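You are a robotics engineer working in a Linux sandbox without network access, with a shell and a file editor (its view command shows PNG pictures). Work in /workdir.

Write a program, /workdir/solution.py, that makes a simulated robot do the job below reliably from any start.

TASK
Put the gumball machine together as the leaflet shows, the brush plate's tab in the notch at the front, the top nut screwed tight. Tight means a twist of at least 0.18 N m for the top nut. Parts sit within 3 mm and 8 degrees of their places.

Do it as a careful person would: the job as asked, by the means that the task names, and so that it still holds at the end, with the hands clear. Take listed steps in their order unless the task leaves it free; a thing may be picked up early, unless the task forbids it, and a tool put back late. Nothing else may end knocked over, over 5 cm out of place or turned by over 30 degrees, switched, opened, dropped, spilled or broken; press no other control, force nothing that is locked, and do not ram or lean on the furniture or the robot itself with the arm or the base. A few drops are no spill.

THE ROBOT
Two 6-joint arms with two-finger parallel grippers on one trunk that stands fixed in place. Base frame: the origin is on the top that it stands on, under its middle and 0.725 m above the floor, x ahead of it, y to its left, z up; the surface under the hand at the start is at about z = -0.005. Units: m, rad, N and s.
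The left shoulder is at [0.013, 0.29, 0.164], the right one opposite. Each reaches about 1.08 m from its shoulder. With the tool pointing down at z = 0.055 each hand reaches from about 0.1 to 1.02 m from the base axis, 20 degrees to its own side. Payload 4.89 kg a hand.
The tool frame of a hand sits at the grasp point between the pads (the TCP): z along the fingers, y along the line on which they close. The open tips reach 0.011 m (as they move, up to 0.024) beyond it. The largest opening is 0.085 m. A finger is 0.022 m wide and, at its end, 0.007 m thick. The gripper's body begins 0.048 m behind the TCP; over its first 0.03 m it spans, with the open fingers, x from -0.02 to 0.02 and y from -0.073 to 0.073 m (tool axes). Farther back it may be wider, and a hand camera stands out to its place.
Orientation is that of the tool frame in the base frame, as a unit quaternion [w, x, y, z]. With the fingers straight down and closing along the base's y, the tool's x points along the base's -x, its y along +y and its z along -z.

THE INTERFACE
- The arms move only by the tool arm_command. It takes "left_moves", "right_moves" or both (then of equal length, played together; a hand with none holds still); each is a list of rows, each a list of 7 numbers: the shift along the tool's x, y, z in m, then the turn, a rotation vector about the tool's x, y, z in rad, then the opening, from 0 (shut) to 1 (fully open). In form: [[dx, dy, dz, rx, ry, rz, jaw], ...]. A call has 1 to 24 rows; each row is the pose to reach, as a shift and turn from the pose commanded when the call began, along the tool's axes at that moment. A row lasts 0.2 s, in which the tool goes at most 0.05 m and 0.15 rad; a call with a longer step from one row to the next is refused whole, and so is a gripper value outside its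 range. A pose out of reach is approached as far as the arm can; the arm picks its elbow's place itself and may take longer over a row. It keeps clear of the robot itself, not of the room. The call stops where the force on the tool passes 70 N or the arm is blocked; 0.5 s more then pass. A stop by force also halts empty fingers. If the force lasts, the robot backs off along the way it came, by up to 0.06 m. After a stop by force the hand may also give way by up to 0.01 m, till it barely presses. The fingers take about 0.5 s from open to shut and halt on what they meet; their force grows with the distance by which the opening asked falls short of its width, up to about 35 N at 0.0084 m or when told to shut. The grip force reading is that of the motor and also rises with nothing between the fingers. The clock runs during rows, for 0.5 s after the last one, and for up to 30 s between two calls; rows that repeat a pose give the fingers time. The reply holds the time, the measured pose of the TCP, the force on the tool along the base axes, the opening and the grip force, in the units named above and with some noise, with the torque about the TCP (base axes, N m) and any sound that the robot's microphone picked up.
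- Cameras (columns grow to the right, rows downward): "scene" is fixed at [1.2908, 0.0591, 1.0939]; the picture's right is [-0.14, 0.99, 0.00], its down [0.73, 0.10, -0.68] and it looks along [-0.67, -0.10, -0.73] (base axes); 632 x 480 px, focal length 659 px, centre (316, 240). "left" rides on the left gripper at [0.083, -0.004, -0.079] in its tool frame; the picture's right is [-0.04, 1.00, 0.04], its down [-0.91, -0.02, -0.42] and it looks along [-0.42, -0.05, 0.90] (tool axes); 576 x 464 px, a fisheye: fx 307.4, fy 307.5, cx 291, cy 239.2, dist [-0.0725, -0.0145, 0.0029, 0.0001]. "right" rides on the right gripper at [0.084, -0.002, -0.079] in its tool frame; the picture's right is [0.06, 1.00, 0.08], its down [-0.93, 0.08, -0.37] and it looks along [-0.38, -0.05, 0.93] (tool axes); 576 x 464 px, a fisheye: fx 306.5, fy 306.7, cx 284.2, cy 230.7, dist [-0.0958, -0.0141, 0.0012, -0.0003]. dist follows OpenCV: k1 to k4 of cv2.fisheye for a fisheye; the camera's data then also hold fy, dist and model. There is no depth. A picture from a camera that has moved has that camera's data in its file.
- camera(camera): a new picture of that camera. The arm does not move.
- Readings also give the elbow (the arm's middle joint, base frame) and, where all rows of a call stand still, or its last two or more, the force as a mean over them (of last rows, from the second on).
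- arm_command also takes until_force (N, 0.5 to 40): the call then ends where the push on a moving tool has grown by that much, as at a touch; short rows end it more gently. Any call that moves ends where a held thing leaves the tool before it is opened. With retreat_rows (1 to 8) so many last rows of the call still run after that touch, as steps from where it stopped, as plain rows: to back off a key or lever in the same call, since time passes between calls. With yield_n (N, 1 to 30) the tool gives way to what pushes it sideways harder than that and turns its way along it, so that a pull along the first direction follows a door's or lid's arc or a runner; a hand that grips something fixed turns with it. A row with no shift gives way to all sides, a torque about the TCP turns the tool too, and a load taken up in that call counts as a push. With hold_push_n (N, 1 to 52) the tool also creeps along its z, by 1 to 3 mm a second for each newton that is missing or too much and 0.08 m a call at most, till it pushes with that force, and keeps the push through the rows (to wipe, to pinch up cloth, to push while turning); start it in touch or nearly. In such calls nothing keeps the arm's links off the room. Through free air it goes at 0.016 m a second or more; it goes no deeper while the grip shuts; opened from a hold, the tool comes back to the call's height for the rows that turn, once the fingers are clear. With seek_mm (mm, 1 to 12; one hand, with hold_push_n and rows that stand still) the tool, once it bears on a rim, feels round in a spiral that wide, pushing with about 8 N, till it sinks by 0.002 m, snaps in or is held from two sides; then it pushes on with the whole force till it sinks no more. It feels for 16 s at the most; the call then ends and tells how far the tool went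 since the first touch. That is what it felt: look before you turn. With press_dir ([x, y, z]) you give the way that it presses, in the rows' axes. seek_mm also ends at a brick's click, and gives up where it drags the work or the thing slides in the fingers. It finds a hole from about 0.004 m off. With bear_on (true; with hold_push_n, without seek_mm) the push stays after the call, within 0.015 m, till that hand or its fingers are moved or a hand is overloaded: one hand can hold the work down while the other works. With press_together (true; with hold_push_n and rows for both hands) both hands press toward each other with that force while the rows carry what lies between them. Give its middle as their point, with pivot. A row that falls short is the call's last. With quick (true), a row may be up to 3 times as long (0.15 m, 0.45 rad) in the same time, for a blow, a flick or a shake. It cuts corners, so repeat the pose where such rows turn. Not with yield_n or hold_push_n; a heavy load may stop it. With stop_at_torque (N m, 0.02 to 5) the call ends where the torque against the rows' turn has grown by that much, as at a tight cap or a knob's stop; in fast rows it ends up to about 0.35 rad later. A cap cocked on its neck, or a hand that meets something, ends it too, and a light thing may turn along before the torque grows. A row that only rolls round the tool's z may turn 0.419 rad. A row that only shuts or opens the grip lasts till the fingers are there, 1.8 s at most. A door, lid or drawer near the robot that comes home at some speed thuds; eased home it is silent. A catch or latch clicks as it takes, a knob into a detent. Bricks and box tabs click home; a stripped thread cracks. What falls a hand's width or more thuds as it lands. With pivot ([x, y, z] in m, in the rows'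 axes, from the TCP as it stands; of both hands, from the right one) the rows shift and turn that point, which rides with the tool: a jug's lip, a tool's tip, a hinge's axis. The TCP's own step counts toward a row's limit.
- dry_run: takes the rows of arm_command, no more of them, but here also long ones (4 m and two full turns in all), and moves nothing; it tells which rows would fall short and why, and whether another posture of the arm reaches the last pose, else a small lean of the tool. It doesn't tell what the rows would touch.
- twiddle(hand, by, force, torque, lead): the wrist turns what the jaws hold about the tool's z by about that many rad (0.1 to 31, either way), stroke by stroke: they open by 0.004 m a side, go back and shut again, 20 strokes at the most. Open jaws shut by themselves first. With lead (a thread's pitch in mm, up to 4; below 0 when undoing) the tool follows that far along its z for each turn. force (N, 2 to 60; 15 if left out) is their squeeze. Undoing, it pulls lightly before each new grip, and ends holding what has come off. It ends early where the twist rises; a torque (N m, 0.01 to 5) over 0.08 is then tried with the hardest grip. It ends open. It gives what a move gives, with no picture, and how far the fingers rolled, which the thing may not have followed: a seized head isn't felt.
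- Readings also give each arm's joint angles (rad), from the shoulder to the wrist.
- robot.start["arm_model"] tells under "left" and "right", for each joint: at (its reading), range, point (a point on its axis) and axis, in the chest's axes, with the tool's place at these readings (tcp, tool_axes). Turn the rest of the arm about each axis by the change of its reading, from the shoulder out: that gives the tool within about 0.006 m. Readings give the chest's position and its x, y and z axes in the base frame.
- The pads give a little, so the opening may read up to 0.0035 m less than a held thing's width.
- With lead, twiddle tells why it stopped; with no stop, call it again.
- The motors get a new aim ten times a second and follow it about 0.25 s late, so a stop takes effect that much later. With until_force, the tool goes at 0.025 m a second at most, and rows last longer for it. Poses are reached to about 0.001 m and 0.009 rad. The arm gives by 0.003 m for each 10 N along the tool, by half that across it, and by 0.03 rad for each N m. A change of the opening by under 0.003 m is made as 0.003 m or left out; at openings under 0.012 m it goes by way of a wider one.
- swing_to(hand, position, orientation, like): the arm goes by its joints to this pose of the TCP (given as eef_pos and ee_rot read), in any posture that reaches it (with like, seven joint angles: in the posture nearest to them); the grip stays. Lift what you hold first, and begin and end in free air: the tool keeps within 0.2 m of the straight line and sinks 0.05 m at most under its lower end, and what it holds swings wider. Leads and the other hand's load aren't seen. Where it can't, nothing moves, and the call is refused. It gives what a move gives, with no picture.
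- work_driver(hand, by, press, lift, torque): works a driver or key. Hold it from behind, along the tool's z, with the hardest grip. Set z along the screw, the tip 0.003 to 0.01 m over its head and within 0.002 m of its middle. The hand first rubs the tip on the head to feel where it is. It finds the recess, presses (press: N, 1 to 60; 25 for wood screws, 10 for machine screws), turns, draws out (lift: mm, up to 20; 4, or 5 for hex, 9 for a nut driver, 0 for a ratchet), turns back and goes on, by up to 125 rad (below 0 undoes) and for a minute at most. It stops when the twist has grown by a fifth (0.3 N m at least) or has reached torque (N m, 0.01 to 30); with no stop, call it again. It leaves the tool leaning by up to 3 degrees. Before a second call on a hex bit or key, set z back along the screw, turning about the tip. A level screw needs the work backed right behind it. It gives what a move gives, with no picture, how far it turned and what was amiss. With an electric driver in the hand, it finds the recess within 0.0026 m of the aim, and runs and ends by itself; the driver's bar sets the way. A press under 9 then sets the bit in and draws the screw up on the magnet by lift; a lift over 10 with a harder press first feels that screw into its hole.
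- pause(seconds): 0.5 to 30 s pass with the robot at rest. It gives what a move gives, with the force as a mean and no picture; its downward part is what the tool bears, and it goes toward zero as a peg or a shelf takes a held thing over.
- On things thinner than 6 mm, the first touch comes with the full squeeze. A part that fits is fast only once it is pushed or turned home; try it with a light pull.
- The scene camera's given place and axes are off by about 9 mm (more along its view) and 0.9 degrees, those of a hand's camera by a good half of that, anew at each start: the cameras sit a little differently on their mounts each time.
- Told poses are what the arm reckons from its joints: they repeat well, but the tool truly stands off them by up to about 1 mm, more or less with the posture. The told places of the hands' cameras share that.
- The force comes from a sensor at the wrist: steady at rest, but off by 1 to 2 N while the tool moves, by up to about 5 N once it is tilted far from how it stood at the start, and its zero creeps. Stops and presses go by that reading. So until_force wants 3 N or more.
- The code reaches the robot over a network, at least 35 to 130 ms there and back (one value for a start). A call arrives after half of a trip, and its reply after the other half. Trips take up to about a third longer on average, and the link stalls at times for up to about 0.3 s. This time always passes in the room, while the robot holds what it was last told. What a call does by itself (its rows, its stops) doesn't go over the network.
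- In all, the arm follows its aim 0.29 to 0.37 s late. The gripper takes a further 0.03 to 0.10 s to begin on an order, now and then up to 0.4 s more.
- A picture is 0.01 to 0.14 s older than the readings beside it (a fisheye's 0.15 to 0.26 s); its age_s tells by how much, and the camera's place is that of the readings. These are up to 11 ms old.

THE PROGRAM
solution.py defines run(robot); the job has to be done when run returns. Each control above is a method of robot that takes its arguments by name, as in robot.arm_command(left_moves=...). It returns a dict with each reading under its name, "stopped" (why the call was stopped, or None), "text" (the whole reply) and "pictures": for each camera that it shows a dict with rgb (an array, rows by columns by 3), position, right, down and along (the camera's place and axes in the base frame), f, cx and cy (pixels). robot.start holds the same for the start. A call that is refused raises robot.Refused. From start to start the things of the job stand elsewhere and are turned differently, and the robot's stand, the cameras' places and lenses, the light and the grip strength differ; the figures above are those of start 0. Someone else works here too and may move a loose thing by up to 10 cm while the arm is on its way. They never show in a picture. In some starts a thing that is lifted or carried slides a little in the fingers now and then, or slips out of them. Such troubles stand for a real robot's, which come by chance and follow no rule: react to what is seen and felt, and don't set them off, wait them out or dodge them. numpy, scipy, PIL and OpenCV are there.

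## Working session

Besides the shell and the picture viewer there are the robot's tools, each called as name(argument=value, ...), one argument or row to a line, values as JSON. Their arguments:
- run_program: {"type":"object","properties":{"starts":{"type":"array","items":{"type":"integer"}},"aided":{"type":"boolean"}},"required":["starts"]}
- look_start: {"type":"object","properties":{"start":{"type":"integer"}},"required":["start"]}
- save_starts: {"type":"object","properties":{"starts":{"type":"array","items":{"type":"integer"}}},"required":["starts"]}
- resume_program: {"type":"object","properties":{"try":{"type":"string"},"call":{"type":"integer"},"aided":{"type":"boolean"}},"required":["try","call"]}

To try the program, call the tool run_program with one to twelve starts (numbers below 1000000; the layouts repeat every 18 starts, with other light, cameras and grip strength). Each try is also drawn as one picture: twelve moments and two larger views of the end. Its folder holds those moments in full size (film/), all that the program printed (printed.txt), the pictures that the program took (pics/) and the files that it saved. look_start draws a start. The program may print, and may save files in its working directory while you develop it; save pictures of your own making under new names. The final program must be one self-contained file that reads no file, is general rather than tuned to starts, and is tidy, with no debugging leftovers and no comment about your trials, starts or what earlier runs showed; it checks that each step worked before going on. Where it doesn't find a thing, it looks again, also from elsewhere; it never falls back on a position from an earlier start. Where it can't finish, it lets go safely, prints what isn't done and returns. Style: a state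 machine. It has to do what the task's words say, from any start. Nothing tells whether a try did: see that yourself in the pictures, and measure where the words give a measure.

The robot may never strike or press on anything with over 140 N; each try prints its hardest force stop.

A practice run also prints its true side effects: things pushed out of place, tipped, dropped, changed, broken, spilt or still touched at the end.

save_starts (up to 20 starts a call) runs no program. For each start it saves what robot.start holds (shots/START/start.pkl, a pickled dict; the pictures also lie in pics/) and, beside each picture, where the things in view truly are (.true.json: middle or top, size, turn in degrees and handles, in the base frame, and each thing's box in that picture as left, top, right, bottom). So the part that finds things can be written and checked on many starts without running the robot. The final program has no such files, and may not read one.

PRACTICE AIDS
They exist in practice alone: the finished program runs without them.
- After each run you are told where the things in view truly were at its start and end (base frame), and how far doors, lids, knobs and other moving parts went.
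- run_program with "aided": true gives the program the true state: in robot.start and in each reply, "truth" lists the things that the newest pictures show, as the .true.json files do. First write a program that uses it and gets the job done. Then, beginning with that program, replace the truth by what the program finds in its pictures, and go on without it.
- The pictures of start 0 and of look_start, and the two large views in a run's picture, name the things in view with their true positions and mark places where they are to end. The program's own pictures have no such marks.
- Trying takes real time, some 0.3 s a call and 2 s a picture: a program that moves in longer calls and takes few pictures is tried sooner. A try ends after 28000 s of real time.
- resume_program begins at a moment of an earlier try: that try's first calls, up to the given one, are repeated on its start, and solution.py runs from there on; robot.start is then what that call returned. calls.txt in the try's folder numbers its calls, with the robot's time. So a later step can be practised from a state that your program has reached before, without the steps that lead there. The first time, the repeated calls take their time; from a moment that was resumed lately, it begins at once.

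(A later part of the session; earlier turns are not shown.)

```bash
cd /workdir; cat src/g_bench.py; cat src/b_plan.py
```

```text
# ---------------------------------------------------------------------------------------------
# The bench: what stands where, and how the arms get about
# ---------------------------------------------------------------------------------------------

PARTS = (WHEEL, PLATE, SLEEVE, GASKET, GLOBE, LID, NUT)
HIGH_WRIST, HOVER, LOW = 0.66, 0.1, 0.04


class Bench:
    """things holds the base and the parts that lie on the table; built lists those on the machine."""

    def __init__(self, robot):
        self.link = Link(robot)
        self.hands = [Hand(self.link, side) for side in ("left", "right")]
        self.scale, self.table = 1.06, -0.005
        self.things, self.built, self.leaflets, self.overview = {}, [], [], []

    def other(self, hand):
        return self.hands[hand is self.hands[0]]

    def view(self, hand, picture, close=False):
        """With close, the view is of what is at the fingers: the arms can only be behind that."""
        balls = np.concatenate([hand.balls()[:2 + len(ARM_BALLS)], self.other(hand).balls(), MAST_BALLS])
        fingers = [apply(hand.pose(), corners) for corners in finger_solids(hand.read("width"))]
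        return View(picture, hand.lens, balls[:0 if close else None], fingers)

    def look(self, hand, close=False):
        return self.view(hand, self.link.call("camera", camera=hand.side)["pictures"][hand.side], close)

    # Moving

    def space(self, hand, close_to=(), other=True):
        """The room for a hand that is to come close to some parts; without other, that arm can make way."""
        posts = [(*thing.post(), part in close_to) for part, thing in self.things.items() if part is not BASE]
        if BASE in self.things:
            base = self.things[BASE]
            posts += [(*base.position[:2], radius * self.scale * MM, base.point(height)[2], BASE in close_to)
                      for radius, height in [(80, 70), (48, 98), (8, 232)] + [(67, 200)] * (GLOBE in self.built)]
        return Space(hand.arm, hand.stance()[SWING], hand.shape(), hand.load_shape(), self.table, posts,
                     [leaflet.planes() for leaflet in self.leaflets], self.other(hand).balls()[:None if other else 3])

    def travel(self, hand, stance, close_to=()):
        path = self.space(hand, close_to).path(hand.stance(), stance)
        if path is None:
            raise Trouble(f"no free way for the {hand.side} arm")
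        hand.follow(path)

    def carry(self, hand, goal, keep_off):
        """Take the load to a tool pose: low over the table where there is room, and up only that far from it."""
        ends = hand.stance(), hand.arm.stance_of(goal)
        first, last = (np.array([*apply(hand.arm.pose(end), hand.load.position), end[SWING] + end[TURN], end[LEAN]])
                       for end in ends)
        keep_off = min(keep_off, length((first - last)[:2]))
        passable = self.space(hand, other=False).checker(*ends, 0.012)
        for height, aside, share, lean in itertools.product(
                (LOW, 0.07, 0.11, 0.16), (0, 0.6, -0.6, 1.2, -1.2), (1, 0.5, 0), (90 * DEG, 49 * DEG)):
            beside = (last[:3] + keep_off * heading(azimuth(first - last) + aside))[:2]
            level, yaw, lean = self.table + height, first[3] + share * (last - first)[3], min(lean, last[4])
            route = np.array([first, (*first[:2], level, first[3], lean), (*beside, level, yaw, lean),
                              (*beside, last[2], yaw, lean), last])
            route = route[[True, *(np.abs(np.diff(route[:-1], axis=0)).max(1) > 0.02), True]]
            stances = hand.stances_for(np.concatenate([np.linspace(*leg, 30) for leg in itertools.pairwise(route)]))
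            if passable(stances):
                self.make_way(hand, stances[::-15][::-1])
                if self.space(hand).checker(*ends, 0.012)(stances):
                    return hand.follow(route, hand.stances_for)
        self.make_way(hand, ends[1:])
        self.travel(hand, ends[1])

    def make_way(self, hand, stances):
        """Put the other arm where it leaves this hand room for these stances and the ways between them."""
        idle = self.other(hand)
        route = np.concatenate([np.linspace(*leg, 6) for leg in itertools.pairwise([hand.stance(), *stances])])
        centres, radii = hand.arm.balls(route, hand.shape())
        parked = np.array([idle.stance()] + [(swing, reach, HIGH_WRIST, idle.stance()[TURN], 0)
                                             for swing in np.arange(-2.6, 2.61, 0.13) for reach in (0.2, 0.4)])
        idle_centres, idle_radii = idle.arm.balls(parked, idle.shape())
        room = np.min(ball_gaps(idle_centres, centres.reshape(-1, 3), np.tile(radii, len(route))) - idle_radii, 1)
        space = self.space(idle)
        turning = np.linspace(parked * [0, 1, 1, 1, 1] + parked[0] * [1, 0, 0, 0, 0], parked, 12)[2:]
        free = self.space(idle, other=False).clearance(turning).min(0) > 0.02
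        worth = np.minimum(room, 0.12) - 0.03 * np.abs(parked[:, SWING] - parked[0, SWING]) - 1.0 * ~free
        for best in np.argsort(-worth)[:3]:
            if worth[best] < min(room[0], 0.12) + 0.005:
                return
            path = space.path(parked[0], parked[best])
            if path:
                return idle.follow(path)

    def look_at(self, point, distance, hands=None, taken=()):
        """A view of a point from above, from as far as can be from the views that were taken."""
        options = []
        for hand in hands or self.hands:
            yaws, leans = (values.ravel() for values in np.meshgrid(all_round(24), np.array([0, 25, 45]) * DEG))
            axes = tool_axes(yaws, leans)
            eyes = point - distance * axes @ hand.mount[:3, 2]
            stances = hand.arm.stance(eyes - axes @ hand.mount[:3, 3], yaws, leans)
            room = self.space(hand, other=False).clearance(stances)
            worth = 4 * np.minimum(room, 0.04) - 0.06 * length((stances - hand.stance()) * STANCE_METRES)
            worth += np.min([length(eyes - view.eye) for view in taken] or [0], 0)
            options += [(worth[at], hand, stances[at]) for at in np.flatnonzero(room > 0.012)]
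        for _, hand, stance in sorted(options, key=lambda option: -option[0])[:12:3]:
            with contextlib.suppress(Trouble):
                self.make_way(hand, [stance])
                self.travel(hand, stance)
                return self.look(hand)
        raise Trouble("no place to look from")

    # Finding

    def look_round(self):
        """Raise both hands over all that may stand on the table, look about, and calibrate the cameras."""
        views = {hand: [self.view(hand, self.link.robot.start["pictures"][hand.side])] for hand in self.hands}
        for hand in self.hands:
            start, high = hand.stance(), hand.stance()
            high[HEIGHT] = HIGH_WRIST
            upward = np.linspace(start, high, 12)
            high[REACH] = np.clip(start[REACH], 0.3, 0.58) if start[REACH] > 0 else -0.22
            hand.follow([start, *upward[hand.arm.joints(upward)[1] > 0][-1:], high])
        for hand, own in views.items():
            stance = hand.stance()
            sense = 1 if stance[TURN] > 0 else -1
            for turn, lean in ((2.2, 40), (1.1, -5), (0, 45), (-1.1, -5), (-2.2, 40)):
                stance[[TURN, LEAN]] = sense * turn, lean * DEG
                with contextlib.suppress(Trouble):
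                    self.travel(hand, stance)
                    own.append(self.look(hand))
            self.draw_in(hand)
            calibrate_aim(own)
            calibrate_place(own, hand.mount, hand.read("width"))
            for view in own:
                view.clear = view.unblocked()
            calibrate_colour(own)
        return sum(views.values(), [])

    def draw_in(self, hand):
        """Bring the hand upright and near its shoulder; an arm that reaches backward comes round to the front."""
        stance = hand.stance()
        backward = stance[REACH] < 0
        stance[[REACH, HEIGHT, LEAN]] = (-0.2, 0.74, 0) if backward else (0.35, HIGH_WRIST, 0)
        self.travel(hand, stance)
        if backward:
            stance[REACH] = 0.2
            hand.swing_to(stance)

    def may_lie(self, part, place):
        """A part of this machine lies near its base (other nuts lie farther off), and not in another thing."""
        apart = {other: length((thing.position - place)[:2]) for other, thing in self.things.items()
                 if other is not part}
        return (apart.get(BASE, 0) < {NUT: 0.48, GLOBE: 1.2}.get(part, 0.65)
                and all(distance > other.radius * MM * (0.85 if other in (BASE, PLATE) else 1)
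                        for other, distance in apart.items()))

    def on_machine(self, point):
        return length((point - self.things[BASE].position)[:2]) < 0.06

    def find(self, part, views, loose=False):
        """Search the views for a part on the table; whether it was found."""
        found = [search(views, looks, self.scale, self.table, lambda place: self.may_lie(part, place), loose)
                 for looks in [part] + [LYING_GLOBE] * (part is GLOBE)]
        if any(found):
            self.things[part] = max(filter(None, found), key=lambda thing: merit(thing, nearest_views(views, thing)))
        return any(found)

    def hunt(self, parts, views, middle):
        """Find these parts, looking from ever more places round the middle where they don't show."""
        spots = [middle + reach * out for reach, count in ((0, 1), (0.2, 5), (0.4, 9))
                 for out in heading(all_round(count))]

        def known(spot):
            points = spot + 0.07 * heading(all_round(12))
            return sum(np.mean(sample(view.clear * (view.paper < 0.5), view.pixels(points), cv2.INTER_NEAREST))
                       / length(view.eye - spot) ** 2 for view in views)

        missing = [part for part in parts if not self.find(part, views)]
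        while missing and spots:
            spots.sort(key=lambda spot: known(spot) + 15 * length(spot - middle))
            with contextlib.suppress(Trouble):
                views.append(self.look_at(spots.pop(0), 0.36 if {BASE, GLOBE}.isdisjoint(missing) else 0.46))
                missing = [part for part in missing if not self.find(part, views)]
        if missing:
            raise Trouble("not found: " + ", ".join(part.name for part in missing))

    def track_down(self, part, views, middle):
        """Find a part that has moved, and make sure of it in two new views."""
        for _ in range(3):
            self.hunt([part], views, middle)
            views = self.look_twice(self.things[part].middle, 0.3)
            if self.find(part, views):
                return
        raise Trouble(f"the {part.name} does not show clearly")

    def look_twice(self, point, distance):
        first = self.look_at(point, distance)
        return [first, self.look_at(point, distance, taken=[first])]

    def check_base(self, height):
        """Make sure of the base's place; two views of the machine, aimed at that height."""
        views = self.look_twice(self.things[BASE].point(height), 0.29)
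        base = self.things[BASE].fitted(views, on_the_level(BASE), 0.012)
        if base.agreement < (0.25 if GLOBE in self.built else 0.4):
            return self.measure_base()
        self.things[BASE] = base
        return views

    def survey(self):
        views = self.look_round()
        self.leaflets = find_leaflets(views)
        plain = [self.things[part] for part in (BASE, WHEEL, LID, GASKET) if self.find(part, views, loose=True)]
        if plain:
            self.scale, self.table = np.median([(thing.scale, thing.position[2]) for thing in plain], 0)
        self.find(GLOBE, views)
        self.hunt([BASE], views, np.array([0.45, 0, self.table]))
        self.overview = views + self.measure_base(views)
        self.leaflets = [replace(leaflet, table=self.table) for leaflet in self.leaflets]
        self.hunt([GLOBE, WHEEL, LID, GASKET, SLEEVE, PLATE, NUT], self.overview, self.things[BASE].position)

    def free_spots(self, part):
        """Places where the table is bare, those with much room and near the part first."""
        base, here = self.things[BASE].position, np.append(self.things[part].middle[:2], self.table)
        spots = np.concatenate([centre + reach * heading(all_round(1 + int(100 * reach)))
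                                for centre, reaches in ((base, (0.19, 0.24, 0.29, 0.35)), (here, (0, 0.06, 0.12)))
                                for reach in reaches])
        room = np.min([length(spots - thing.position) - other.radius * self.scale * MM
                       for other, thing in self.things.items() if other is not part], 0) - part.radius * MM
        worth = np.minimum(room, 0.1) - 0.25 * length(spots - here)
        patch = np.concatenate([(part.radius + 35) * MM * share * heading(all_round(10)) for share in (0.2, 0.6, 1)])
        return (spots[at] for at in np.argsort(-worth) if room[at] > 0.04 and all(
            share_of(self.overview, point[None], lambda view: view.table) > 0.6 for point in spots[at] + patch))

    def measure_base(self, far_views=()):
        """Take the base's size, height and front from close by; the views that were taken for it."""
        views = []
        while len(views) < 6:
            views.append(self.look_at(self.things[BASE].point(70), 0.34, taken=views))
            base = self.things[BASE].fitted(views, on_the_level(BASE, 0.001, 0.005), 0.006)
            if base.judged(views[-1:]).agreement < 0.4:
                views = views[-1:]
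                self.hunt([BASE], views, base.position)
                far_views = []
                continue
            sides = [replace(base, pose=base.pose @ upright((0, 0, 0), turn)) for turn in all_round(4)]
            chrome = [np.mean([0.5] + [1 - red for view in [*views, *far_views] for red in face_colours(side, view)])
                      for side in sides]
            if len(views) >= 3 and np.diff(np.sort(chrome))[-1] > 0.25:
                self.things[BASE] = sides[np.argmax(chrome)]
                self.scale, self.table = base.scale, base.position[2]
                return views
        raise Trouble("the front of the base was not made out")


def face_colours(base, view):
    """Which points on the base's front are red in a view: on the coin plate, none are."""
    points = at_height(polyline((62, -15), (62, 15)), 42) * MM
    facing = unit(apply(inverse(base.pose), view.eye) - points * base.scale)[:, 0] > 0.12
    pixels = view.pixels(apply(base.sized, points))
    return np.float32(sample(view.red, pixels, cv2.INTER_NEAREST))[
        facing & (sample(view.clear, pixels, cv2.INTER_NEAREST) > 0)]

# ---------------------------------------------------------------------------------------------
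# Arm kinematics and path planning
#
# A "stance" is (swing, reach, height, turn, lean): the azimuth of the arm's plane, the place of
# the wrist in that plane, the azimuth (from that plane) toward which the hand's back leans, and
# that lean. With a positive lean the hand's camera comes to stand over the finger tips.
# ---------------------------------------------------------------------------------------------

UPPER_ARM, FOREARM, WRIST_SIDE, WRIST_OUT, WRIST_TO_TCP = 0.425, 0.392, 0.134, 0.1, 0.242
SWING, REACH, HEIGHT, TURN, LEAN = range(5)
STANCE_METRES = np.array([0.6, 1.0, 1.0, 0.22, 0.26])
MAX_OPENING = 0.085
PAD_HALF_WIDTH, PAD_TIP = 0.011, 0.0235

# Balls that cover an arm: share of the upper arm, of the forearm, offset sideways and along
# the second wrist axis, radius.
ARM_BALLS = np.array(
    [(0, 0, side, 0, 0.063) for side in (0.0, 0.06, 0.1, 0.13, 0.158)]
    + [(along, 0, 0.138, 0, 0.051) for along in np.linspace(0.1, 0.9, 16)]
    + [(1, 0, side, 0, 0.068) for side in (0.155, 0.11, 0.06, 0.02)]
    + [(1, along, 0.007, 0, 0.046) for along in np.linspace(0.14, 0.88, 8)]
    + [(1, 1, side, 0, 0.05) for side in (-0.015, 0.03, 0.08)]
    + [(1, 1, WRIST_SIDE, out, 0.05) for out in (-0.02, 0.015, 0.055)])
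SHOULDER_BALLS, UPPER_BALLS, FOREARM_BALLS = 5, 21, 30

# Balls (x, y, z, radius) that cover the mast between the arms.
MAST_BALLS = np.array(
    [(0, 0, 0.03, 0.06), (0.04, 0, 0.08, 0.04), (-0.05, 0, 0.09, 0.04), (-0.09, 0, 0.09, 0.04)]
    + [(-0.01 - 0.165 * up, 0, 0.09 + 0.69 * up, 0.035) for up in np.linspace(0, 1, 20)]
    + [(-0.13, y, 0.85, 0.07) for y in (-0.05, 0.05)])


def tool_axes(yaw, lean):
    """Tool axes (columns) of a hand whose back leans toward the azimuth yaw."""
    yaw, lean = np.broadcast_arrays(yaw, lean)
    back, cos, sin = heading(yaw), np.cos(lean)[..., None], np.sin(lean)[..., None]
    return np.stack([sin * UP - cos * back, heading(yaw + np.pi / 2), -sin * back - cos * UP], -1)


def raised(stances, rise):
    return stances + rise * np.eye(5)[HEIGHT]


def pad_tip(opening):
    """How far the finger tips reach beyond the TCP; they swing on links of 57 mm."""
    return PAD_TIP - 0.057 + np.sqrt(0.057 ** 2 - (opening / 2 - 0.0052) ** 2)


def finger_solids(opening):
    """Corners (tool frame) of convex bodies that cover what a hand's camera sees of the hand."""
    half, tip = opening / 2, pad_tip(opening) + 0.0005
    pad = 0.0115, [(half, tip), (half + 0.008, tip), (half + 0.014, tip - 0.005),
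                   (half + 0.014, tip - 0.04), (half, tip - 0.04)]
    inner_link = 0.02, [(half + 0.003, tip - 0.038), (half + 0.016, tip - 0.038), (0.025, -0.065), (0.003, -0.06)]
    outer_link = 0.012, [(half + 0.01, tip - 0.041), (half + 0.032, tip - 0.044), (0.064 + half / 4, -0.066),
                         (0.02, -0.08)]
    palm = 0.016, [(0, -0.047), (0.03, -0.047), (0.06, -0.08), (0, -0.08)]
    return [np.array([(x, side * y, z) for x in (-depth, depth) for y, z in corners])
            for depth, corners in (pad, inner_link, outer_link, palm) for side in (1, -1)]


def hand_balls(opening, camera):
    """Balls (x, y, z, radius) in the tool frame that cover a hand; the pads come last."""
    half = opening / 2
    balls = [(0, 0, z, 0.05) for z in (-0.262, -0.23, -0.195, -0.16)]
    balls += [(0, 0, -0.122, 0.045), (0, 0, -0.072, 0.03), (-0.044, 0, -0.098, 0.028),
              (camera[0], camera[1], camera[2] - 0.022, 0.026)]
    for y, z, radius in ((0.05, -0.08, 0.026), (0.05, -0.055, 0.026), (half + 0.018, -0.03, 0.023),
                         (half + 0.006, -0.008, 0.015), (half + 0.005, 0.011, 0.016)):
        balls += [(0, y, z, radius), (0, -y, z, radius)]
    return np.array(balls)


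class Kinematics:
    """One arm; the left one is the mirror image of the right one."""

    def __init__(self, side, start):
        model = start["arm_model"][side]
        self.mirror = 1 if side == "right" else -1
        self.shoulder = np.add(model["point"][0], start["chest position"])
        self.limits = np.delete(model["range"], 2, 0) + [0.07, -0.07]

    def stance(self, tcp, yaw, lean, backward=False):
        """Stances that put the TCP at these places; all arguments broadcast."""
        wrist = tcp - WRIST_TO_TCP * tool_axes(yaw, lean)[..., 2]
        out = (wrist - self.shoulder)[..., :2]
        reach = np.sqrt(np.maximum(length(out) ** 2 - WRIST_SIDE ** 2, 0)) * (-1 if backward else 1)
        swing = wrap(azimuth(out) - self.mirror * np.arctan2(WRIST_SIDE, reach))
        return np.stack(np.broadcast_arrays(swing, reach, wrist[..., 2], wrap(yaw - swing), lean), -1)

    def stance_of(self, pose, backward=False):
        lean = np.arctan2(pose[2, 0], -pose[2, 2])
        return self.stance(pose[:3, 3], azimuth(pose[:3, 1]) - np.pi / 2, lean, backward)

    def tool(self, stances):
        """TCP and tool axes."""
        swing, reach, height, turn, lean = np.moveaxis(stances, -1, 0)
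        axes = tool_axes(swing + turn, lean)
        wrist = (self.shoulder * [1, 1, 0] + reach[..., None] * heading(swing) + height[..., None] * UP
                 + self.mirror * WRIST_SIDE * heading(swing + np.pi / 2))
        return wrist + WRIST_TO_TCP * axes[..., 2], axes

    def pose(self, stance):
        return frame(*self.tool(stance))

    def joints(self, stances):
        """Joint angles of stances (N x 5), and their ease: how far within the arm's range they lie."""
        swing, reach, height, turn, lean = stances.T
        axes = tool_axes(self.mirror * turn, lean)
        pitch = np.arctan2(-axes[:, 0, 2], -axes[:, 2, 2])
        outward = np.stack([np.cos(pitch), 0 * pitch, -np.sin(pitch)], -1)
        ahead = reach - WRIST_OUT * outward[:, 0]
        above = height - WRIST_OUT * outward[:, 2] - self.shoulder[2]
        bend = (ahead ** 2 + above ** 2 - UPPER_ARM ** 2 - FOREARM ** 2) / (2 * UPPER_ARM * FOREARM)
        elbow = np.arccos(np.clip(bend, -1, 1))
        lift = np.arctan2(ahead, above) - np.arctan2(FOREARM * np.sin(elbow),
                                                     UPPER_ARM + FOREARM * np.cos(elbow))
        roll = np.arctan2(np.sum(outward * axes[..., 1], -1), -np.sum(outward * axes[..., 0], -1))
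        joints = np.stack([self.mirror * swing, lift, elbow, lift + elbow - pitch,
                           np.arccos(axes[:, 1, 2]), roll], -1)
        inside = np.min(np.minimum(joints - self.limits[:, 0], self.limits[:, 1] - joints), -1)
        return joints, np.min([inside, elbow - 0.3, np.abs(reach) - 0.06, 2.47 - joints[:, 4]], 0)

    def balls(self, stances, in_tool):
        """Centres (N x B x 3) and radii of the balls that cover the arm and ride on its tool."""
        joints, _ = self.joints(stances)
        ahead = heading(stances[:, SWING])

        def in_plane(angle):
            return np.sin(angle)[:, None] * ahead + np.cos(angle)[:, None] * UP

        forearm = joints[:, 1] + joints[:, 2]
        links = np.stack([UPPER_ARM * in_plane(joints[:, 1]), FOREARM * in_plane(forearm),
                          self.mirror * heading(stances[:, SWING] + np.pi / 2),
                          in_plane(forearm - joints[:, 3] + np.pi / 2)], 1)
        tcp, axes = self.tool(stances)
        centres = np.concatenate([self.shoulder + ARM_BALLS[:, :4] @ links,
                                  tcp[:, None] + in_tool[:, :3] @ axes.transpose(0, 2, 1)], 1)
        return centres, np.concatenate([ARM_BALLS[:, 4], in_tool[:, 3]])


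def ball_gaps(centres, others, radii):
    """Distance of each centre (N x B x 3) from the nearest of other balls (M x 3 or N x M x 3)."""
    squares = (np.sum(centres ** 2, -1)[..., None] + np.sum(others ** 2, -1)[..., None, :]
               - 2 * centres @ np.swapaxes(others, -1, -2))
    return np.min(np.sqrt(np.maximum(squares, 0)) - radii, -1)


class Space:
    """The free room of one arm, with paths through it.

    posts are upright cylinders (x, y, radius, top, whether the gripper is meant to come close);
    solids are convex, each given by its planes (outward normal, offset); balls cover the rest of
    the robot; load covers what the hand holds; swing is where the arm stands now.
    """

    CLUTTER_HEIGHT = 0.045

    def __init__(self, arm, swing, hand, load, table, posts, solids, balls):
        self.arm, self.table, self.solids = arm, table, solids
        self.in_tool = np.concatenate([hand, load])
        self.posts = posts
        self.balls = np.concatenate([balls, MAST_BALLS])
        self.load_from = len(ARM_BALLS) + len(hand)
        self.random = np.random.default_rng(0)
        self.swings = [self.last_swing(swing, sense) for sense in (-1, 1)]

    def last_swing(self, swing, sense):
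        """How far the arm can swing before its shoulder meets something."""
        stances = np.outer(swing + sense * all_round(120), np.eye(5)[SWING]) + (0, 0.4, 0.6, 0, 0)
        gaps = self.gaps(stances)[:, :SHOULDER_BALLS].min(1)
        return stances[np.append(np.flatnonzero(gaps < min(0.004, gaps[0] - 0.001)), -1)[0], SWING]

    def clearance(self, stances):
        """The least of the arm's ease and its gaps to anything else."""
        shape, stances = np.shape(stances)[:-1], np.reshape(stances, (-1, 5))
        result = np.where(np.searchsorted(self.swings, stances[:, SWING]) == 1, self.arm.joints(stances)[1], -1)
        reached = np.flatnonzero(result > -0.1)
        for first in range(0, len(reached), 200):
            batch = reached[first:first + 200]
            result[batch] = np.minimum(result[batch], self.gaps(stances[batch]).min(1))
        return result.reshape(shape)

    def gaps(self, stances):
        centres, radii = self.arm.balls(stances, self.in_tool)
        gaps = ball_gaps(centres, self.balls[:, :3], self.balls[:, 3])

        def limit(balls, distance):
            gaps[:, balls] = np.minimum(gaps[:, balls], distance)

        for x, y, radius, top, close in self.posts:
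            balls = slice(len(ARM_BALLS) + 4 if close else None)
            aside, above = length(centres[:, balls, :2] - (x, y)) - radius, centres[:, balls, 2] - top
            limit(balls, np.hypot(np.maximum(aside, 0), np.maximum(above, 0)))
        for planes in self.solids:
            limit(slice(None), np.max(centres @ planes[:, :3].T - planes[:, 3], -1))
        links, hand = slice(SHOULDER_BALLS, len(ARM_BALLS)), slice(len(ARM_BALLS), self.load_from - 4)
        limit(links, centres[:, links, 2] - self.table - self.CLUTTER_HEIGHT)
        limit(hand, centres[:, hand, 2] - self.table + 0.04)
        limit(slice(self.load_from, None), centres[:, self.load_from:, 2] - self.table)
        wrist, gripper = slice(FOREARM_BALLS, None), slice(len(ARM_BALLS) + 4, None)
        foot = self.arm.shoulder - np.outer([0.06, 0.13], UP)
        limit(wrist, ball_gaps(centres[:, wrist], foot, np.array([0.075, 0.1])))
        limit(wrist, ball_gaps(centres[:, wrist], centres[:, :UPPER_BALLS], radii[:UPPER_BALLS]))
        forearm = slice(UPPER_BALLS, FOREARM_BALLS + 3)
        limit(gripper, ball_gaps(centres[:, gripper], centres[:, forearm], radii[forearm]))
        gaps -= radii
        gaps[:, :SHOULDER_BALLS + 2] *= 4       # the shoulder moves on a fixed circle: it needs less room
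        return gaps

    @staticmethod
    def line(start, goal, step=0.012):
        count = int(length((goal - start) * STANCE_METRES) / step) + 2
        return np.linspace(start, goal, count)

    def checker(self, start, goal, berth):
        """A test of stances on a way between two ends, near which the berth may be narrower."""
        ends = np.array([start, goal])
        room = self.clearance(ends)

        def passable(stances):
            apart = length((stances[:, None] - ends) * STANCE_METRES)
            needed = np.where(apart < 0.05, room, np.maximum(room, 0) + 0.25 * (apart - 0.05)).min(1) - 0.003
            return (np.all(np.abs(np.diff(stances, axis=0)) < 1)
                    and np.all((self.clearance(stances) >= np.minimum(berth, needed)) | (apart[:, 0] < 0.02)))
        return passable

    def path(self, start, goal):
        """Stances from start to goal with as wide a berth as can be had, or None."""
        if self.clearance(goal) < -0.05 or self.gaps(goal[None]).min() < 0:
            return None

        def free(first, second):
            return passable(self.line(first, second))

        for berth, search in ((0.04, self.arch), (0.025, self.arch), (0.025, self.tree),
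                              (0.012, self.arch), (0.012, self.tree), (0.002, self.tree)):
            passable = self.checker(start, goal, berth)
            path = search(start, goal, free)
            if path:
                return self.shortened(path, free)
        return None

    @staticmethod
    def arch(start, goal, free):
        """Up, across and down, as low as will do; a hand that leans less turns more freely."""
        for lean, rise in itertools.product((90 * DEG, 49 * DEG), (0.0, 0.05, 0.1, 0.16, 0.22)):
            first, last = start.copy(), goal.copy()
            first[HEIGHT] = last[HEIGHT] = max(start[HEIGHT], goal[HEIGHT]) + rise
            first[LEAN], last[LEAN] = min(start[LEAN], lean), min(goal[LEAN], lean)
            if free(first, last) and free(start, first) and free(last, goal):
                return [start, first, last, goal]
        return None

    def tree(self, start, goal, free):
        """Two random trees, grown from both ends till they meet."""
        low, high = np.minimum(start, goal), np.maximum(start, goal)
        low = np.minimum(low, [low[SWING] - 0.7, 0.15, 0.3, -2.9, 35 * DEG])
        high = np.maximum(high, [high[SWING] + 0.7, 0.75, 0.72, 2.9, 0])
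        trees = [[[start]], [[goal]]]
        for attempt in range(500):
            target = self.random.uniform(low, high)
            tips = {}
            for which in (attempt % 2, 1 - attempt % 2):
                branches = trees[which]
                apart = length((np.array([branch[-1] for branch in branches]) - target) * STANCE_METRES)
                branch = branches[np.argmin(apart)]
                for stance in self.line(branch[-1], target, 0.08)[1:]:
                    if not free(branch[-1], stance):
                        break
                    branch = branch + [stance]
                    branches.append(branch)
                tips[which], target = branch, branch[-1]
            if np.allclose(tips[0][-1], tips[1][-1]):
                return tips[0] + tips[1][-2::-1]
        return None

    @staticmethod
    def shortened(path, free):
        kept, here = [path[0]], 0
        while here < len(path) - 1:
            here = next(there for there in range(len(path) - 1, here, -1)
                        if there == here + 1 or free(path[here], path[there]))
            kept.append(path[here])
        return kept
```

```bash
cd /workdir; cat src/e_parts.py; cat dev/wrap.py; cat dev/build.sh
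```

```text
# ---------------------------------------------------------------------------------------------
# The parts' outlines, and their fit to pictures
#
# Sizes here are in mm, for a machine of scale 1; the true scale is found at each start. A part's
# frame lies on its axis at its foot, with z up and x toward the front (notch, tab).
# ---------------------------------------------------------------------------------------------

def circle(radius, squareness=2):
    """A contour round the axis; a radius below zero makes it that of a hole."""
    ring = heading(np.sign(radius) * np.linspace(0, 2 * np.pi, int(np.clip(abs(radius) * 2.5, 25, 73))))[:, :2]
    return abs(radius) * ring / np.linalg.norm(ring, squareness, axis=1, keepdims=True)


def polyline(*corners, step=3):
    legs = [np.linspace(first, last, int(length(np.subtract(last, first)) / step) + 2)[:-1]
            for first, last in zip(corners, corners[1:])]
    return np.concatenate(legs + [corners[-1:]])


def arc(radius, first, last):
    return radius * heading(np.linspace(first, last, int((last - first) / 4) + 2) * DEG)[:, :2]


def at_height(contour, height):
    return np.column_stack([contour, np.full(len(contour), height)])


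@dataclass
class Rim:
    """A level edge, by its contour with the material on the left."""
    contour: np.ndarray
    height: float
    shade: tuple

    def edges(self, eye):
        corners = MM * at_height(self.contour, self.height)
        along = unit(np.diff(corners, axis=0))
        return Edges((corners[1:] + corners[:-1]) / 2, along, np.cross(along, UP), self.shade)

    def support(self, normals):
        """Where planes with these normals touch the rim, if it is round."""
        radius = length(self.contour[0]) * np.sign(self.contour[1, 1])
        return MM * (radius * unit(normals * [1, 1, 0]) + self.height * UP)


@dataclass
class Lip(Rim):
    """The rim at the upper (end 1) or lower (end -1) end of a glass tube, where it borders on less glass."""
    end: int

    def edges(self, eye):
        edges = super().edges(eye)
        sight = eye - edges.points
        return edges[self.end * sight[:, 2] * np.sum(sight * edges.outward, -1) < 0]


@dataclass
class Shaft:
    """The two flanks of a cylinder on the axis."""
    radius: float
    bottom: float
    top: float
    shade: tuple

    def edges(self, eye):
        count = int((self.top - self.bottom) * length(unit(eye - self.top * MM * UP)[:2]) / 2)
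        spread = np.arccos(min(self.radius * MM / (length(eye[:2]) + 1e-9), 1))
        return joined([straight_edge(MM * (self.radius * side + self.bottom * UP),
                                     MM * (self.radius * side + self.top * UP), side, self.shade, count)
                       for side in heading(azimuth(eye) + np.array([-spread, spread]))])


@dataclass
class Hull:
    """The silhouette of a convex body, by its corners."""
    corners: np.ndarray
    shade: tuple
    step: float = 5

    def edges(self, eye):
        corners = MM * self.corners
        axes = np.linalg.svd((corners.mean(0) - eye)[None])[2]
        rays = (corners - eye) @ axes.T
        order = cv2.convexHull(np.float32(rays[:, 1:] / rays[:, :1]), returnPoints=False)[:, 0]
        sides = corners[np.roll(order, -1)] - corners[order]
        ends = np.cumsum(length(sides))
        way = np.arange(0, ends[-1], self.step * MM)
        side = np.searchsorted(ends, way)
        along = unit(sides[side])
        points = (corners[order] + sides)[side] - (ends[side] - way)[:, None] * along
        outward = np.cross(along, unit(points - eye))
        return Edges(points, along, outward * np.sign(outward @ (eye - corners.mean(0)))[:, None], self.shade)


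@dataclass
class Ball:
    """A sphere on the axis, of which only a belt is there."""
    radius: float
    middle: float
    belt: float
    shade: tuple

    def edges(self, eye):
        centre, radius = self.middle * MM * UP, self.radius * MM
        toward, share = unit(eye - centre), min(radius / length(eye - centre), 1)
        ring = heading(all_round(120))[:, :2] @ np.linalg.svd(toward[None])[2][1:]
        outward = share * toward + np.sqrt(1 - share ** 2) * ring
        edges = Edges(centre + radius * outward, np.cross(toward, ring), outward, self.shade)
        return edges[np.abs(outward[:, 2]) * self.radius < self.belt / 2]

    def support(self, normals):
        return MM * (self.middle * UP + self.radius * normals)


@dataclass(eq=False)
class Part:
    """A part's looks.

    mark is the round feature by which it is found; column (radius, top) hides the features behind it;
    it looks the same every period degrees (0: it is round); opaque lists prisms that can't be seen
    through; details are features that show only from close by. With a lying height, that of its middle,
    these are the looks of a part that has fallen on its side.
    """
    name: str
    radius: float
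    height: float
    features: list
    mark: object
    column: tuple = (0, 0)
    period: int = 0
    opaque: list = ()
    details: list = ()
    lying: float = 0.0

    @property
    def middle_height(self):
        return self.lying or self.height / 2

    def edges(self, eye):
        close = length(eye - self.height * MM * UP) < 0.21
        edges = joined([feature.edges(eye) for feature in [*self.features, *self.details * int(close)]])
        (radius, top), sight = np.array(self.column) * MM, eye - edges.points
        nearest = -np.sum(edges.points[:, :2] * sight[:, :2], -1) / (length(sight[:, :2]) ** 2 + 1e-12)
        share = np.minimum(nearest, (top - edges.points[:, 2]) / np.maximum(sight[:, 2], 1e-6))
        behind = (share > 0) & (length((edges.points + share[:, None] * sight)[:, :2]) < radius)
        return edges[~behind | (length(edges.points[:, :2]) < radius + 0.5 * MM)]


def marked(name, radius, height, features, **more):
    return Part(name, radius, height, features, features[0], **more)


WHEEL = marked("candy wheel", 41.3, 27.2, [
    Rim(circle(41.3), 11.3, WHITE), Rim(circle(-3.3), 27.2, BRIGHT),
    *(Rim(circle(-10.6) + 26.3 * out[:2], 11.3, WHITE) for out in heading(all_round(3)))], period=120,
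    opaque=[(circle(43)[::3], 0, 12)])
PLATE = Part("brush plate", 45.3, 16.9, [
    Rim(circle(-8.25), 16.9, BRIGHT), Rim(circle(12), 16.9, ANY),
    Rim(arc(41.2, -73, -8), 1.8, ANY), Rim(arc(41.2, 8, 73), 1.8, ANY),
    Rim(polyline((41.5, -4.5), (45.2, -4.5), (45.2, 4.5), (41.5, 4.5), step=1.5), 1.8, ANY),
    Rim(polyline((10.6, 39.8), (-2.5, 13.5), step=2), 1.8, ANY),
    Rim(polyline((-2.5, -13.5), (10.6, -39.8), step=2), 1.8, ANY)],
    Rim(circle(41.2), 1.8, NOT_GREEN), column=(12.2, 16.9), period=360,
    opaque=[(np.concatenate([arc(47, -78, 78)[::3], circle(14)[::3]]), 0, 4), (circle(13.5), 0, 17)])
SLEEVE = marked("rod sleeve", 14.3, 80, [
    Rim(circle(14.3), 3.4, YELLOW), Shaft(7.15, 15, 80, YELLOW), Rim(circle(7.15), 80, YELLOW),
    Rim(circle(-3.15), 80, BRIGHT)], column=(7.5, 80), opaque=[(circle(16), 0, 4), (circle(8.5), 0, 80)])
GASKET = marked("gasket", 54.4, 7.4, [Rim(circle(54.4), 6.6, BLUE), Rim(circle(-46.2), 6.6, BLUE)],
                opaque=[(np.concatenate([circle(56)[at:at + 7:3], circle(45)[at:at + 7:3]]), 0, 7.4)
                        for at in range(0, 72, 6)])
GLOBE = Part("globe", 67, 115, [Ball(63.9, 57.6, 84, DARK_LINE)], Ball(66.7, 57.6, 84, SHADOW),
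             details=[Rim(circle(-46.5), 115, NOT_GREEN), Rim(circle(49.8), 115, NOT_GREEN),
                      Rim(circle(47.5), 6.5, DARK_LINE)])
LYING_GLOBE = Part("globe", 76, 115, GLOBE.features + [Lip(circle(49.5), 57.6 + 57.1 * end, GLASS, end) for end in (1, -1)],
                   Ball(66.7, 66.7, 84, SHADOW), period=180, lying=66.7)
LID = marked("lid", 52.7, 31, [Rim(circle(52.7), 9, RED), Rim(circle(-3.2), 31, BRIGHT)],
             opaque=[(circle(54.5)[::3], 4, 10)])
NUT = Part("top nut", 12, 23.6, [Rim(circle(11.05), 23.5, ANY)], Rim(circle(11.05), 23.5, NOT_GREEN),
           opaque=[(circle(13), 0, 24)])
BODY = np.concatenate([at_height(circle(65.6, 3.8), 1), at_height(circle(65.6, 3.8), 8),
                       at_height(circle(58.3, 4.1), 68.3)])
BASE = Part("base", 82, 227, [Rim(circle(43.95), 93.3, PALE_LINE), Shaft(2.8, 150, 227, ANY),
                              Rim(circle(2.45), 226.5, ANY), Hull(BODY, RED)], Rim(circle(42.3), 93.3, RED), period=90)


def may_move(shifts=(), turns=(), growth=0.0):
    """The freedom of a fit, from vectors along which the thing may shift and about which it may turn."""
    return np.array([(*shift, 0, 0, 0, 0) for shift in shifts] + [(0, 0, 0, *turn, 0) for turn in turns]
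                    + [(0, 0, 0, 0, 0, 0, growth)])


def on_the_level(part, rise=0.0, growth=0.0):
    """The freedom of a part that stands on something level."""
    return may_move(np.diag([0.01, 0.01, rise]), 0.2 * np.diag(np.bool_([part.lying, part.lying, part.period])), growth)


@dataclass
class Thing:
    """A part somewhere. seen tells how many of its outlines were in sight, agreement their share on edges."""
    part: Part
    pose: np.ndarray
    scale: float
    seen: float = 0.0
    agreement: float = 0.0

    @property
    def position(self):
        return self.pose[:3, 3]

    @property
    def sized(self):
        return self.pose @ np.diag([self.scale] * 3 + [1])

    @property
    def middle(self):
        return self.point(self.part.height / 2)

    def point(self, height):
        return apply(self.sized, height * MM * UP)

    def balls(self):
        """Balls (x, y, z, radius) that cover it."""
        radius, half = self.part.radius, self.part.height / 2
        size = max(min(radius, half), 15)
        centres = (max(half, size) * UP + max(radius - size, 0) * heading(all_round(8))
                   + max(half - size, 0) * np.outer(np.linspace(-1, 1, 8), UP))
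        return at_height(apply(self.sized, MM * centres), 1.2 * size * self.scale * MM)

    def post(self):
        """An upright cylinder (x, y, radius, top) that covers it."""
        x, y, z = self.middle
        return x, y, self.part.radius * self.scale * MM, z + self.part.middle_height * self.scale * MM

    def solids(self):
        """Corners of convex bodies that cover what can't be seen through."""
        return [apply(self.sized, MM * np.concatenate([at_height(contour, height) for height in heights]))
                for contour, *heights in self.part.opaque]

    def outline(self, view):
        """The edges that a view can show of it, with their pixels and normals, and their share of all."""
        edges = self.part.edges(apply(inverse(self.pose), view.eye) / self.scale)
        pixels, normals = edges.seen(view, self.sized)
        clear = sample(view.clear, pixels, cv2.INTER_NEAREST) > 0
        return edges[clear], pixels[clear], normals[clear], clear.mean()

    def promise(self, views, reach):
        """How much of an edge its outline finds when it is shifted within reach."""
        total = 0.0
        for view in views:
            edges, pixels, normals, share = self.outline(view)
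            if share > 0.3:
                pixels += best_shift(view, pixels, normals, edges.shades, self.in_pixels(view, reach))
                total += np.sqrt(np.clip(edge_strength(view, pixels, normals, edges.shades), 0, 40)).mean()
        return total

    def in_pixels(self, view, size):
        return np.ceil(size * view.lens.focal[0] / length(view.eye - self.middle))

    def judged(self, views):
        """The thing with its agreement: edges count where they lie on the outline and run along it."""
        seen = agreed = 0.0
        for view in views:
            edges, pixels, normals, share = self.outline(view)
            if share > 0.3:
                found, strength = nearest_edges(view, pixels, normals, edges.shades, 1.5)
                across = np.abs(edge_strength(view, found, normals @ QUARTER_TURN, edges.shades))
                seen += share
                agreed += share * np.mean(np.clip((strength - 1.5 * across - 1) / 3, 0, 1))
        return replace(self, seen=seen, agreement=agreed / (seen + 1e-9))

    def fitted(self, views, freedom, reach, pivot=None):
        """The thing moved onto the edges that the views show within reach of its outline.

        Each row of freedom is a way in which it may move, and about how far: a shift (3 numbers),
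        a turn about the pivot (3) and a growth (1).
        """
        pivot = frame(self.middle if pivot is None else pivot)
        freedom = freedom[length(freedom) > 0]
        free = unit(freedom)

        def moved(values):
            change = values @ free
            return replace(self, pose=pivot @ small_pose(change) @ inverse(pivot) @ self.pose,
                           scale=self.scale + change[6])

        def misses(values):
            sized = moved(values).sized
            return np.concatenate([np.sum((view.pixels(apply(sized, points)) - found) * normals, -1)
                                   for view, points, found, normals in matches] + [[]])

        values = np.zeros(len(free))
        for leap, step, tolerance in ((reach, 3, 2.0), (0, 3, 1.0), (0, 2, 0.6), (0, 2, 0.4)):
            thing, matches = moved(values), []
            for view in views:
                edges, pixels, normals, share = thing.outline(view)
                if share > 0.3:
                    if leap:
                        pixels += best_shift(view, pixels, normals, edges.shades, thing.in_pixels(view, leap))
                    found, strength = nearest_edges(view, pixels, normals, edges.shades, step)
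                    matches.append((view, *(array[strength > 2] for array in (edges.points, found, normals))))
            values = least_squares(misses, values, length(freedom), tolerance, 2)
        return moved(values).judged(views)


# ---- development wrapper ----
import pickle,time,os,sys,glob,traceback
np.set_printoptions(precision=4,suppress=True,linewidth=200)
class Dv: calls=0;robot=None;pics=0;job=None;stop=None;resume=None;scene=()
def _ids(): return {**{'P'+k:v for k,v in globals().items() if isinstance(v,Part)},**{'S%d'%i:s for i,s in enumerate(STEPS)},**{'T'+s.name:s for s in State},**{'C'+k:v for k,v in globals().items() if isinstance(v,type) and v.__module__==Part.__module__},'robot':Dv.robot}
def dump(o,f):
    I={id(v):k for k,v in _ids().items() if v is not None}
    class P(pickle.Pickler):
        def persistent_id(s,x): return I.get(id(x))
    with open(f,'wb') as h: P(h).dump(o)
def undump(f):
    I=_ids()
    class U(pickle.Unpickler):
        def persistent_load(s,k): return I[k]
    return U(open(f,'rb')).load()
Lens.__getstate__=lambda s:{**{k:v for k,v in vars(s).items() if k!='all_rays'},'_shape':s.all_rays.shape}
def _set(s,d): h,w,_=d.pop('_shape');vars(s).update(d);s.all_rays=s.rays(np.stack(np.meshgrid(np.arange(w),np.arange(h)),-1))
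Lens.__setstate__=_set
View.__getstate__=lambda s:{k:v for k,v in vars(s).items() if k in('rgb','lens','told','balls','solids')}
def _setv(s,d): vars(s).update(d);s.smooth=cv2.GaussianBlur(s.rgb.astype(np.float32),(0,0),0.8);s.clear=s.unblocked()
View.__setstate__=_setv
def note(tag,*a):
    if a and isinstance(a[0],Thing):
        t,w=a[:2];R=a[2][:3,:3] if len(a)>2 else np.eye(3)
        print('   ',tag,t.part.name,'pic',Dv.pics-1,'agree %.2f seen %.2f'%(t.agreement,t.seen),'shift',((t.position-w.position)@R*1e3).round(2),'turn',(rotation_vector(t.pose[:3,:3]@w.pose[:3,:3].T)@R/DEG).round(2),'at',t.position)
    else: print('   ',tag,*a)
_call=Link.call
def call(s,control,**k):
    Dv.calls+=1;r=_call(s,control,**k)
    with open('replies.txt','a') as f: f.write(f'--- {Dv.calls} {control} { {a:b for a,b in k.items() if "moves" not in a} }\n{r.get("text")}\n')
    for l in r.get('text','').split('\n'):
        if re_sound(l): print('    !',Dv.calls,l)
    return r
def re_sound(l): return any(w in l for w in('sound','heard','click','thud','crack','left the','slip'))
Link.call=call
_look=Bench.look
def look(s,hand,close=False):
    v=_look(s,hand,close);j=Dv.job
    dump(dict(view=v,side=hand.side,tool=hand.pose(),state=j.state.name,things=s.things,built=s.built,held=hand.load,grip=j.grip and {k:v for k,v in vars(j.grip).items() if k!='hand'},scale=s.scale,table=s.table,call=Dv.calls,readings={k:v for k,v in s.link.readings.items() if k not in('pictures','arm_model')}),'pic%03d.pkl'%Dv.pics);Dv.pics+=1
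    return v
Bench.look=look
_act=Job.act
def act(s):
    n=len(s.bench.built)
    rd=s.bench.link.readings;s.bench.link.readings={k:v for k,v in rd.items() if k!='pictures'}
    dump((s,Dv.calls,Dv.pics),'state%d.pkl'%Dv.calls) if not os.path.exists('state%d.pkl'%Dv.calls) else None
    print('[call %d t %.0f real %.0f] %d %s'%(Dv.calls,rd['time'],time.time()-Dv.t0,n,s.state.name),flush=True)
    if Dv.stop and (n,s.state.name)==Dv.stop and Dv.acted: return State.DONE
    Dv.acted=True
    r=_act(s)
    if s.state is State.CHOOSE and s.grip: print('    grip',s.grip.hand.side,s.grip.hold,s.grip.side,'yaws %.0f %.0f room %.0f'%(s.grip.pick_yaw/DEG,s.grip.place_yaw/DEG,s.grip.room*1e3),'' if s.spot is None else s.spot[:2,3])
    return r
Job.act=act
def run(robot):
    Dv.robot=robot;Dv.t0=time.time();Dv.acted=False
    if Dv.resume:
        Dv.job,Dv.calls,Dv.pics=undump(glob.glob('/workdir/runs/%s*/state%d.pkl'%Dv.resume)[0]);Dv.job.bench.link.readings=robot.start
    else: Dv.job=Job(robot)
    try: (probe if 'probe' in globals() else Job.run)(Dv.job)
    except Exception: traceback.print_exc(file=sys.stdout)
def tru(j,*names):
    r=j.bench.link.call('camera',camera='scene')
    print('    TRUE',[(t['name'],t['centre'],t['foot_top_z'],t['yaw']) for t in r.get('truth',[]) if any(n in t['name'] for n in names)])

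NM={'lid':'gumball machine lid','base':'gumball machine base'}
def vs_truth(t):
    T=[x for x in (getattr(Dv,'truth',None) or []) if x['name']==NM.get(t.part.name,t.part.name)]
    if not T: return ''
    c=apply(t.sized,np.array([{'brush plate':16.5,'base':6.3}.get(t.part.name,0),0,t.part.height/2])*MM)
    return 'true-est %s tall %+.0f'%(((np.array(T[0]['centre'])-c)*1e3).round(0),np.diff(T[0]['foot_top_z'])[0]*1e3-t.part.height*t.scale)+(' yaw %.0f'%(wrap((360/t.part.period)*((T[0]['yaw']-90)*DEG-yaw_of(t.pose)))*t.part.period/360/DEG) if t.part.period else '')
_call2=Link.call
def call2(s,control,**k):
    r=_call2(s,control,**k)
    if control=='camera': Dv.truth=r.get('truth')
    if control=='twiddle': print('    twiddle',k['torque'],r['fingers rolled'],r['stopped'])
    return r
Link.call=call2
_fit=Thing.fitted
def fitted(s,*a,**k):
    r=_fit(s,*a,**k);who=sys._getframe(1).f_code.co_name
    if who in('approach','grasp','aim','check_base'): print('    fit %s pic %d agree %.2f seen %.2f shift'%(s.part.name,Dv.pics-1,r.agreement,r.seen),((r.position-s.position)*1e3).round(1),'yaw %.1f'%(wrap(yaw_of(r.pose)-yaw_of(s.pose))/DEG),vs_truth(r))
    if who=='free_fit': Dv.free=max(getattr(Dv,'free',0),r.agreement)
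    return r
Thing.fitted=fitted
_ch=Job.check_hold
def check_hold(s):
    w=s.hand.load;Dv.free=0
    try: return _ch(s)
    finally:
        t=s.hand.load;p=s.step.low+5;d=(t.point(p)-w.point(p))*1e3;a=rotation_vector(t.pose[:3,:3]@w.pose[:3,:3].T)/DEG
        print('    %s pic %d agree %.2f free %.2f slide'%('SLID' if length(d)>1.5 or length(a)>2 else 'hold',Dv.pics-1,t.agreement,Dv.free),d.round(1),'turn',a.round(1),vs_truth(s.hand.carried()))
Job.check_hold=check_hold
_feel=Hand.feel
def feel(s,shift,force):
    f=s.read('force');r=_feel(s,shift,force);j=Dv.job
    if j.state.name!='GRASP' or r: print('    feel',r,'h %.1f'%(j.height() if s.load else (apply(s.pose(),(-PAD_HALF_WIDTH,0,PAD_TIP))[2]-j.bench.table)/j.metres(1)),'df',(s.read('force')-f).round(1))
    return r
Hand.feel=feel

_follow=Hand.follow
def follow(s,path,*a):
    if s.load and sys._getframe(1).f_code.co_name!='look_past': print('    route',np.array(path)[:,:4].round(2).tolist() if a else 'planner')
    return _follow(s,path,*a)
Hand.follow=follow
_find=Bench.find
def find(s,part,views,*a,**k):
    r=_find(s,part,views,*a,**k)
    if Dv.job and Dv.job.state.name!='SURVEY': t=s.things.get(part);print('    find',part.name,'pic',Dv.pics-1,r and ('%.2f'%t.agreement,t.part.lying,t.middle,t.pose[:3,2],vs_truth(t)))
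    return r
Bench.find=find
import builtins
def print(*a,**k):
    if Dv.robot is None: return builtins.print(*a,**k)
    with open('log.txt','a') as f:
        builtins.print(*a,**k,file=f)
        e=sys.exc_info()[1]
        if e is not None and not isinstance(e,Trouble): traceback.print_exc(file=f)
_sits=Job.sits
def sits(s,t):
    r=_sits(s,t);w=s.seated(s.step);e=inverse(w.pose)@t.pose
    print('    sits',r,t.part.name,'pic %d agree %.2f seen %.1f off'%(Dv.pics-1,t.agreement,t.seen),((t.middle-w.middle)*1e3).round(1),'tilt %.1f yaw %.1f'%(tilt_of(e)/DEG,yaw_of(e)/DEG),vs_truth(w))
    return r
Job.sits=sits
#!/bin/bash
# usage: build.sh "python statements" [extra file]
cd /workdir; cat src/*.py dev/wrap.py $2 > solution.py; echo "$1" >> solution.py; python -c "import ast;ast.parse(open('solution.py').read())"
```

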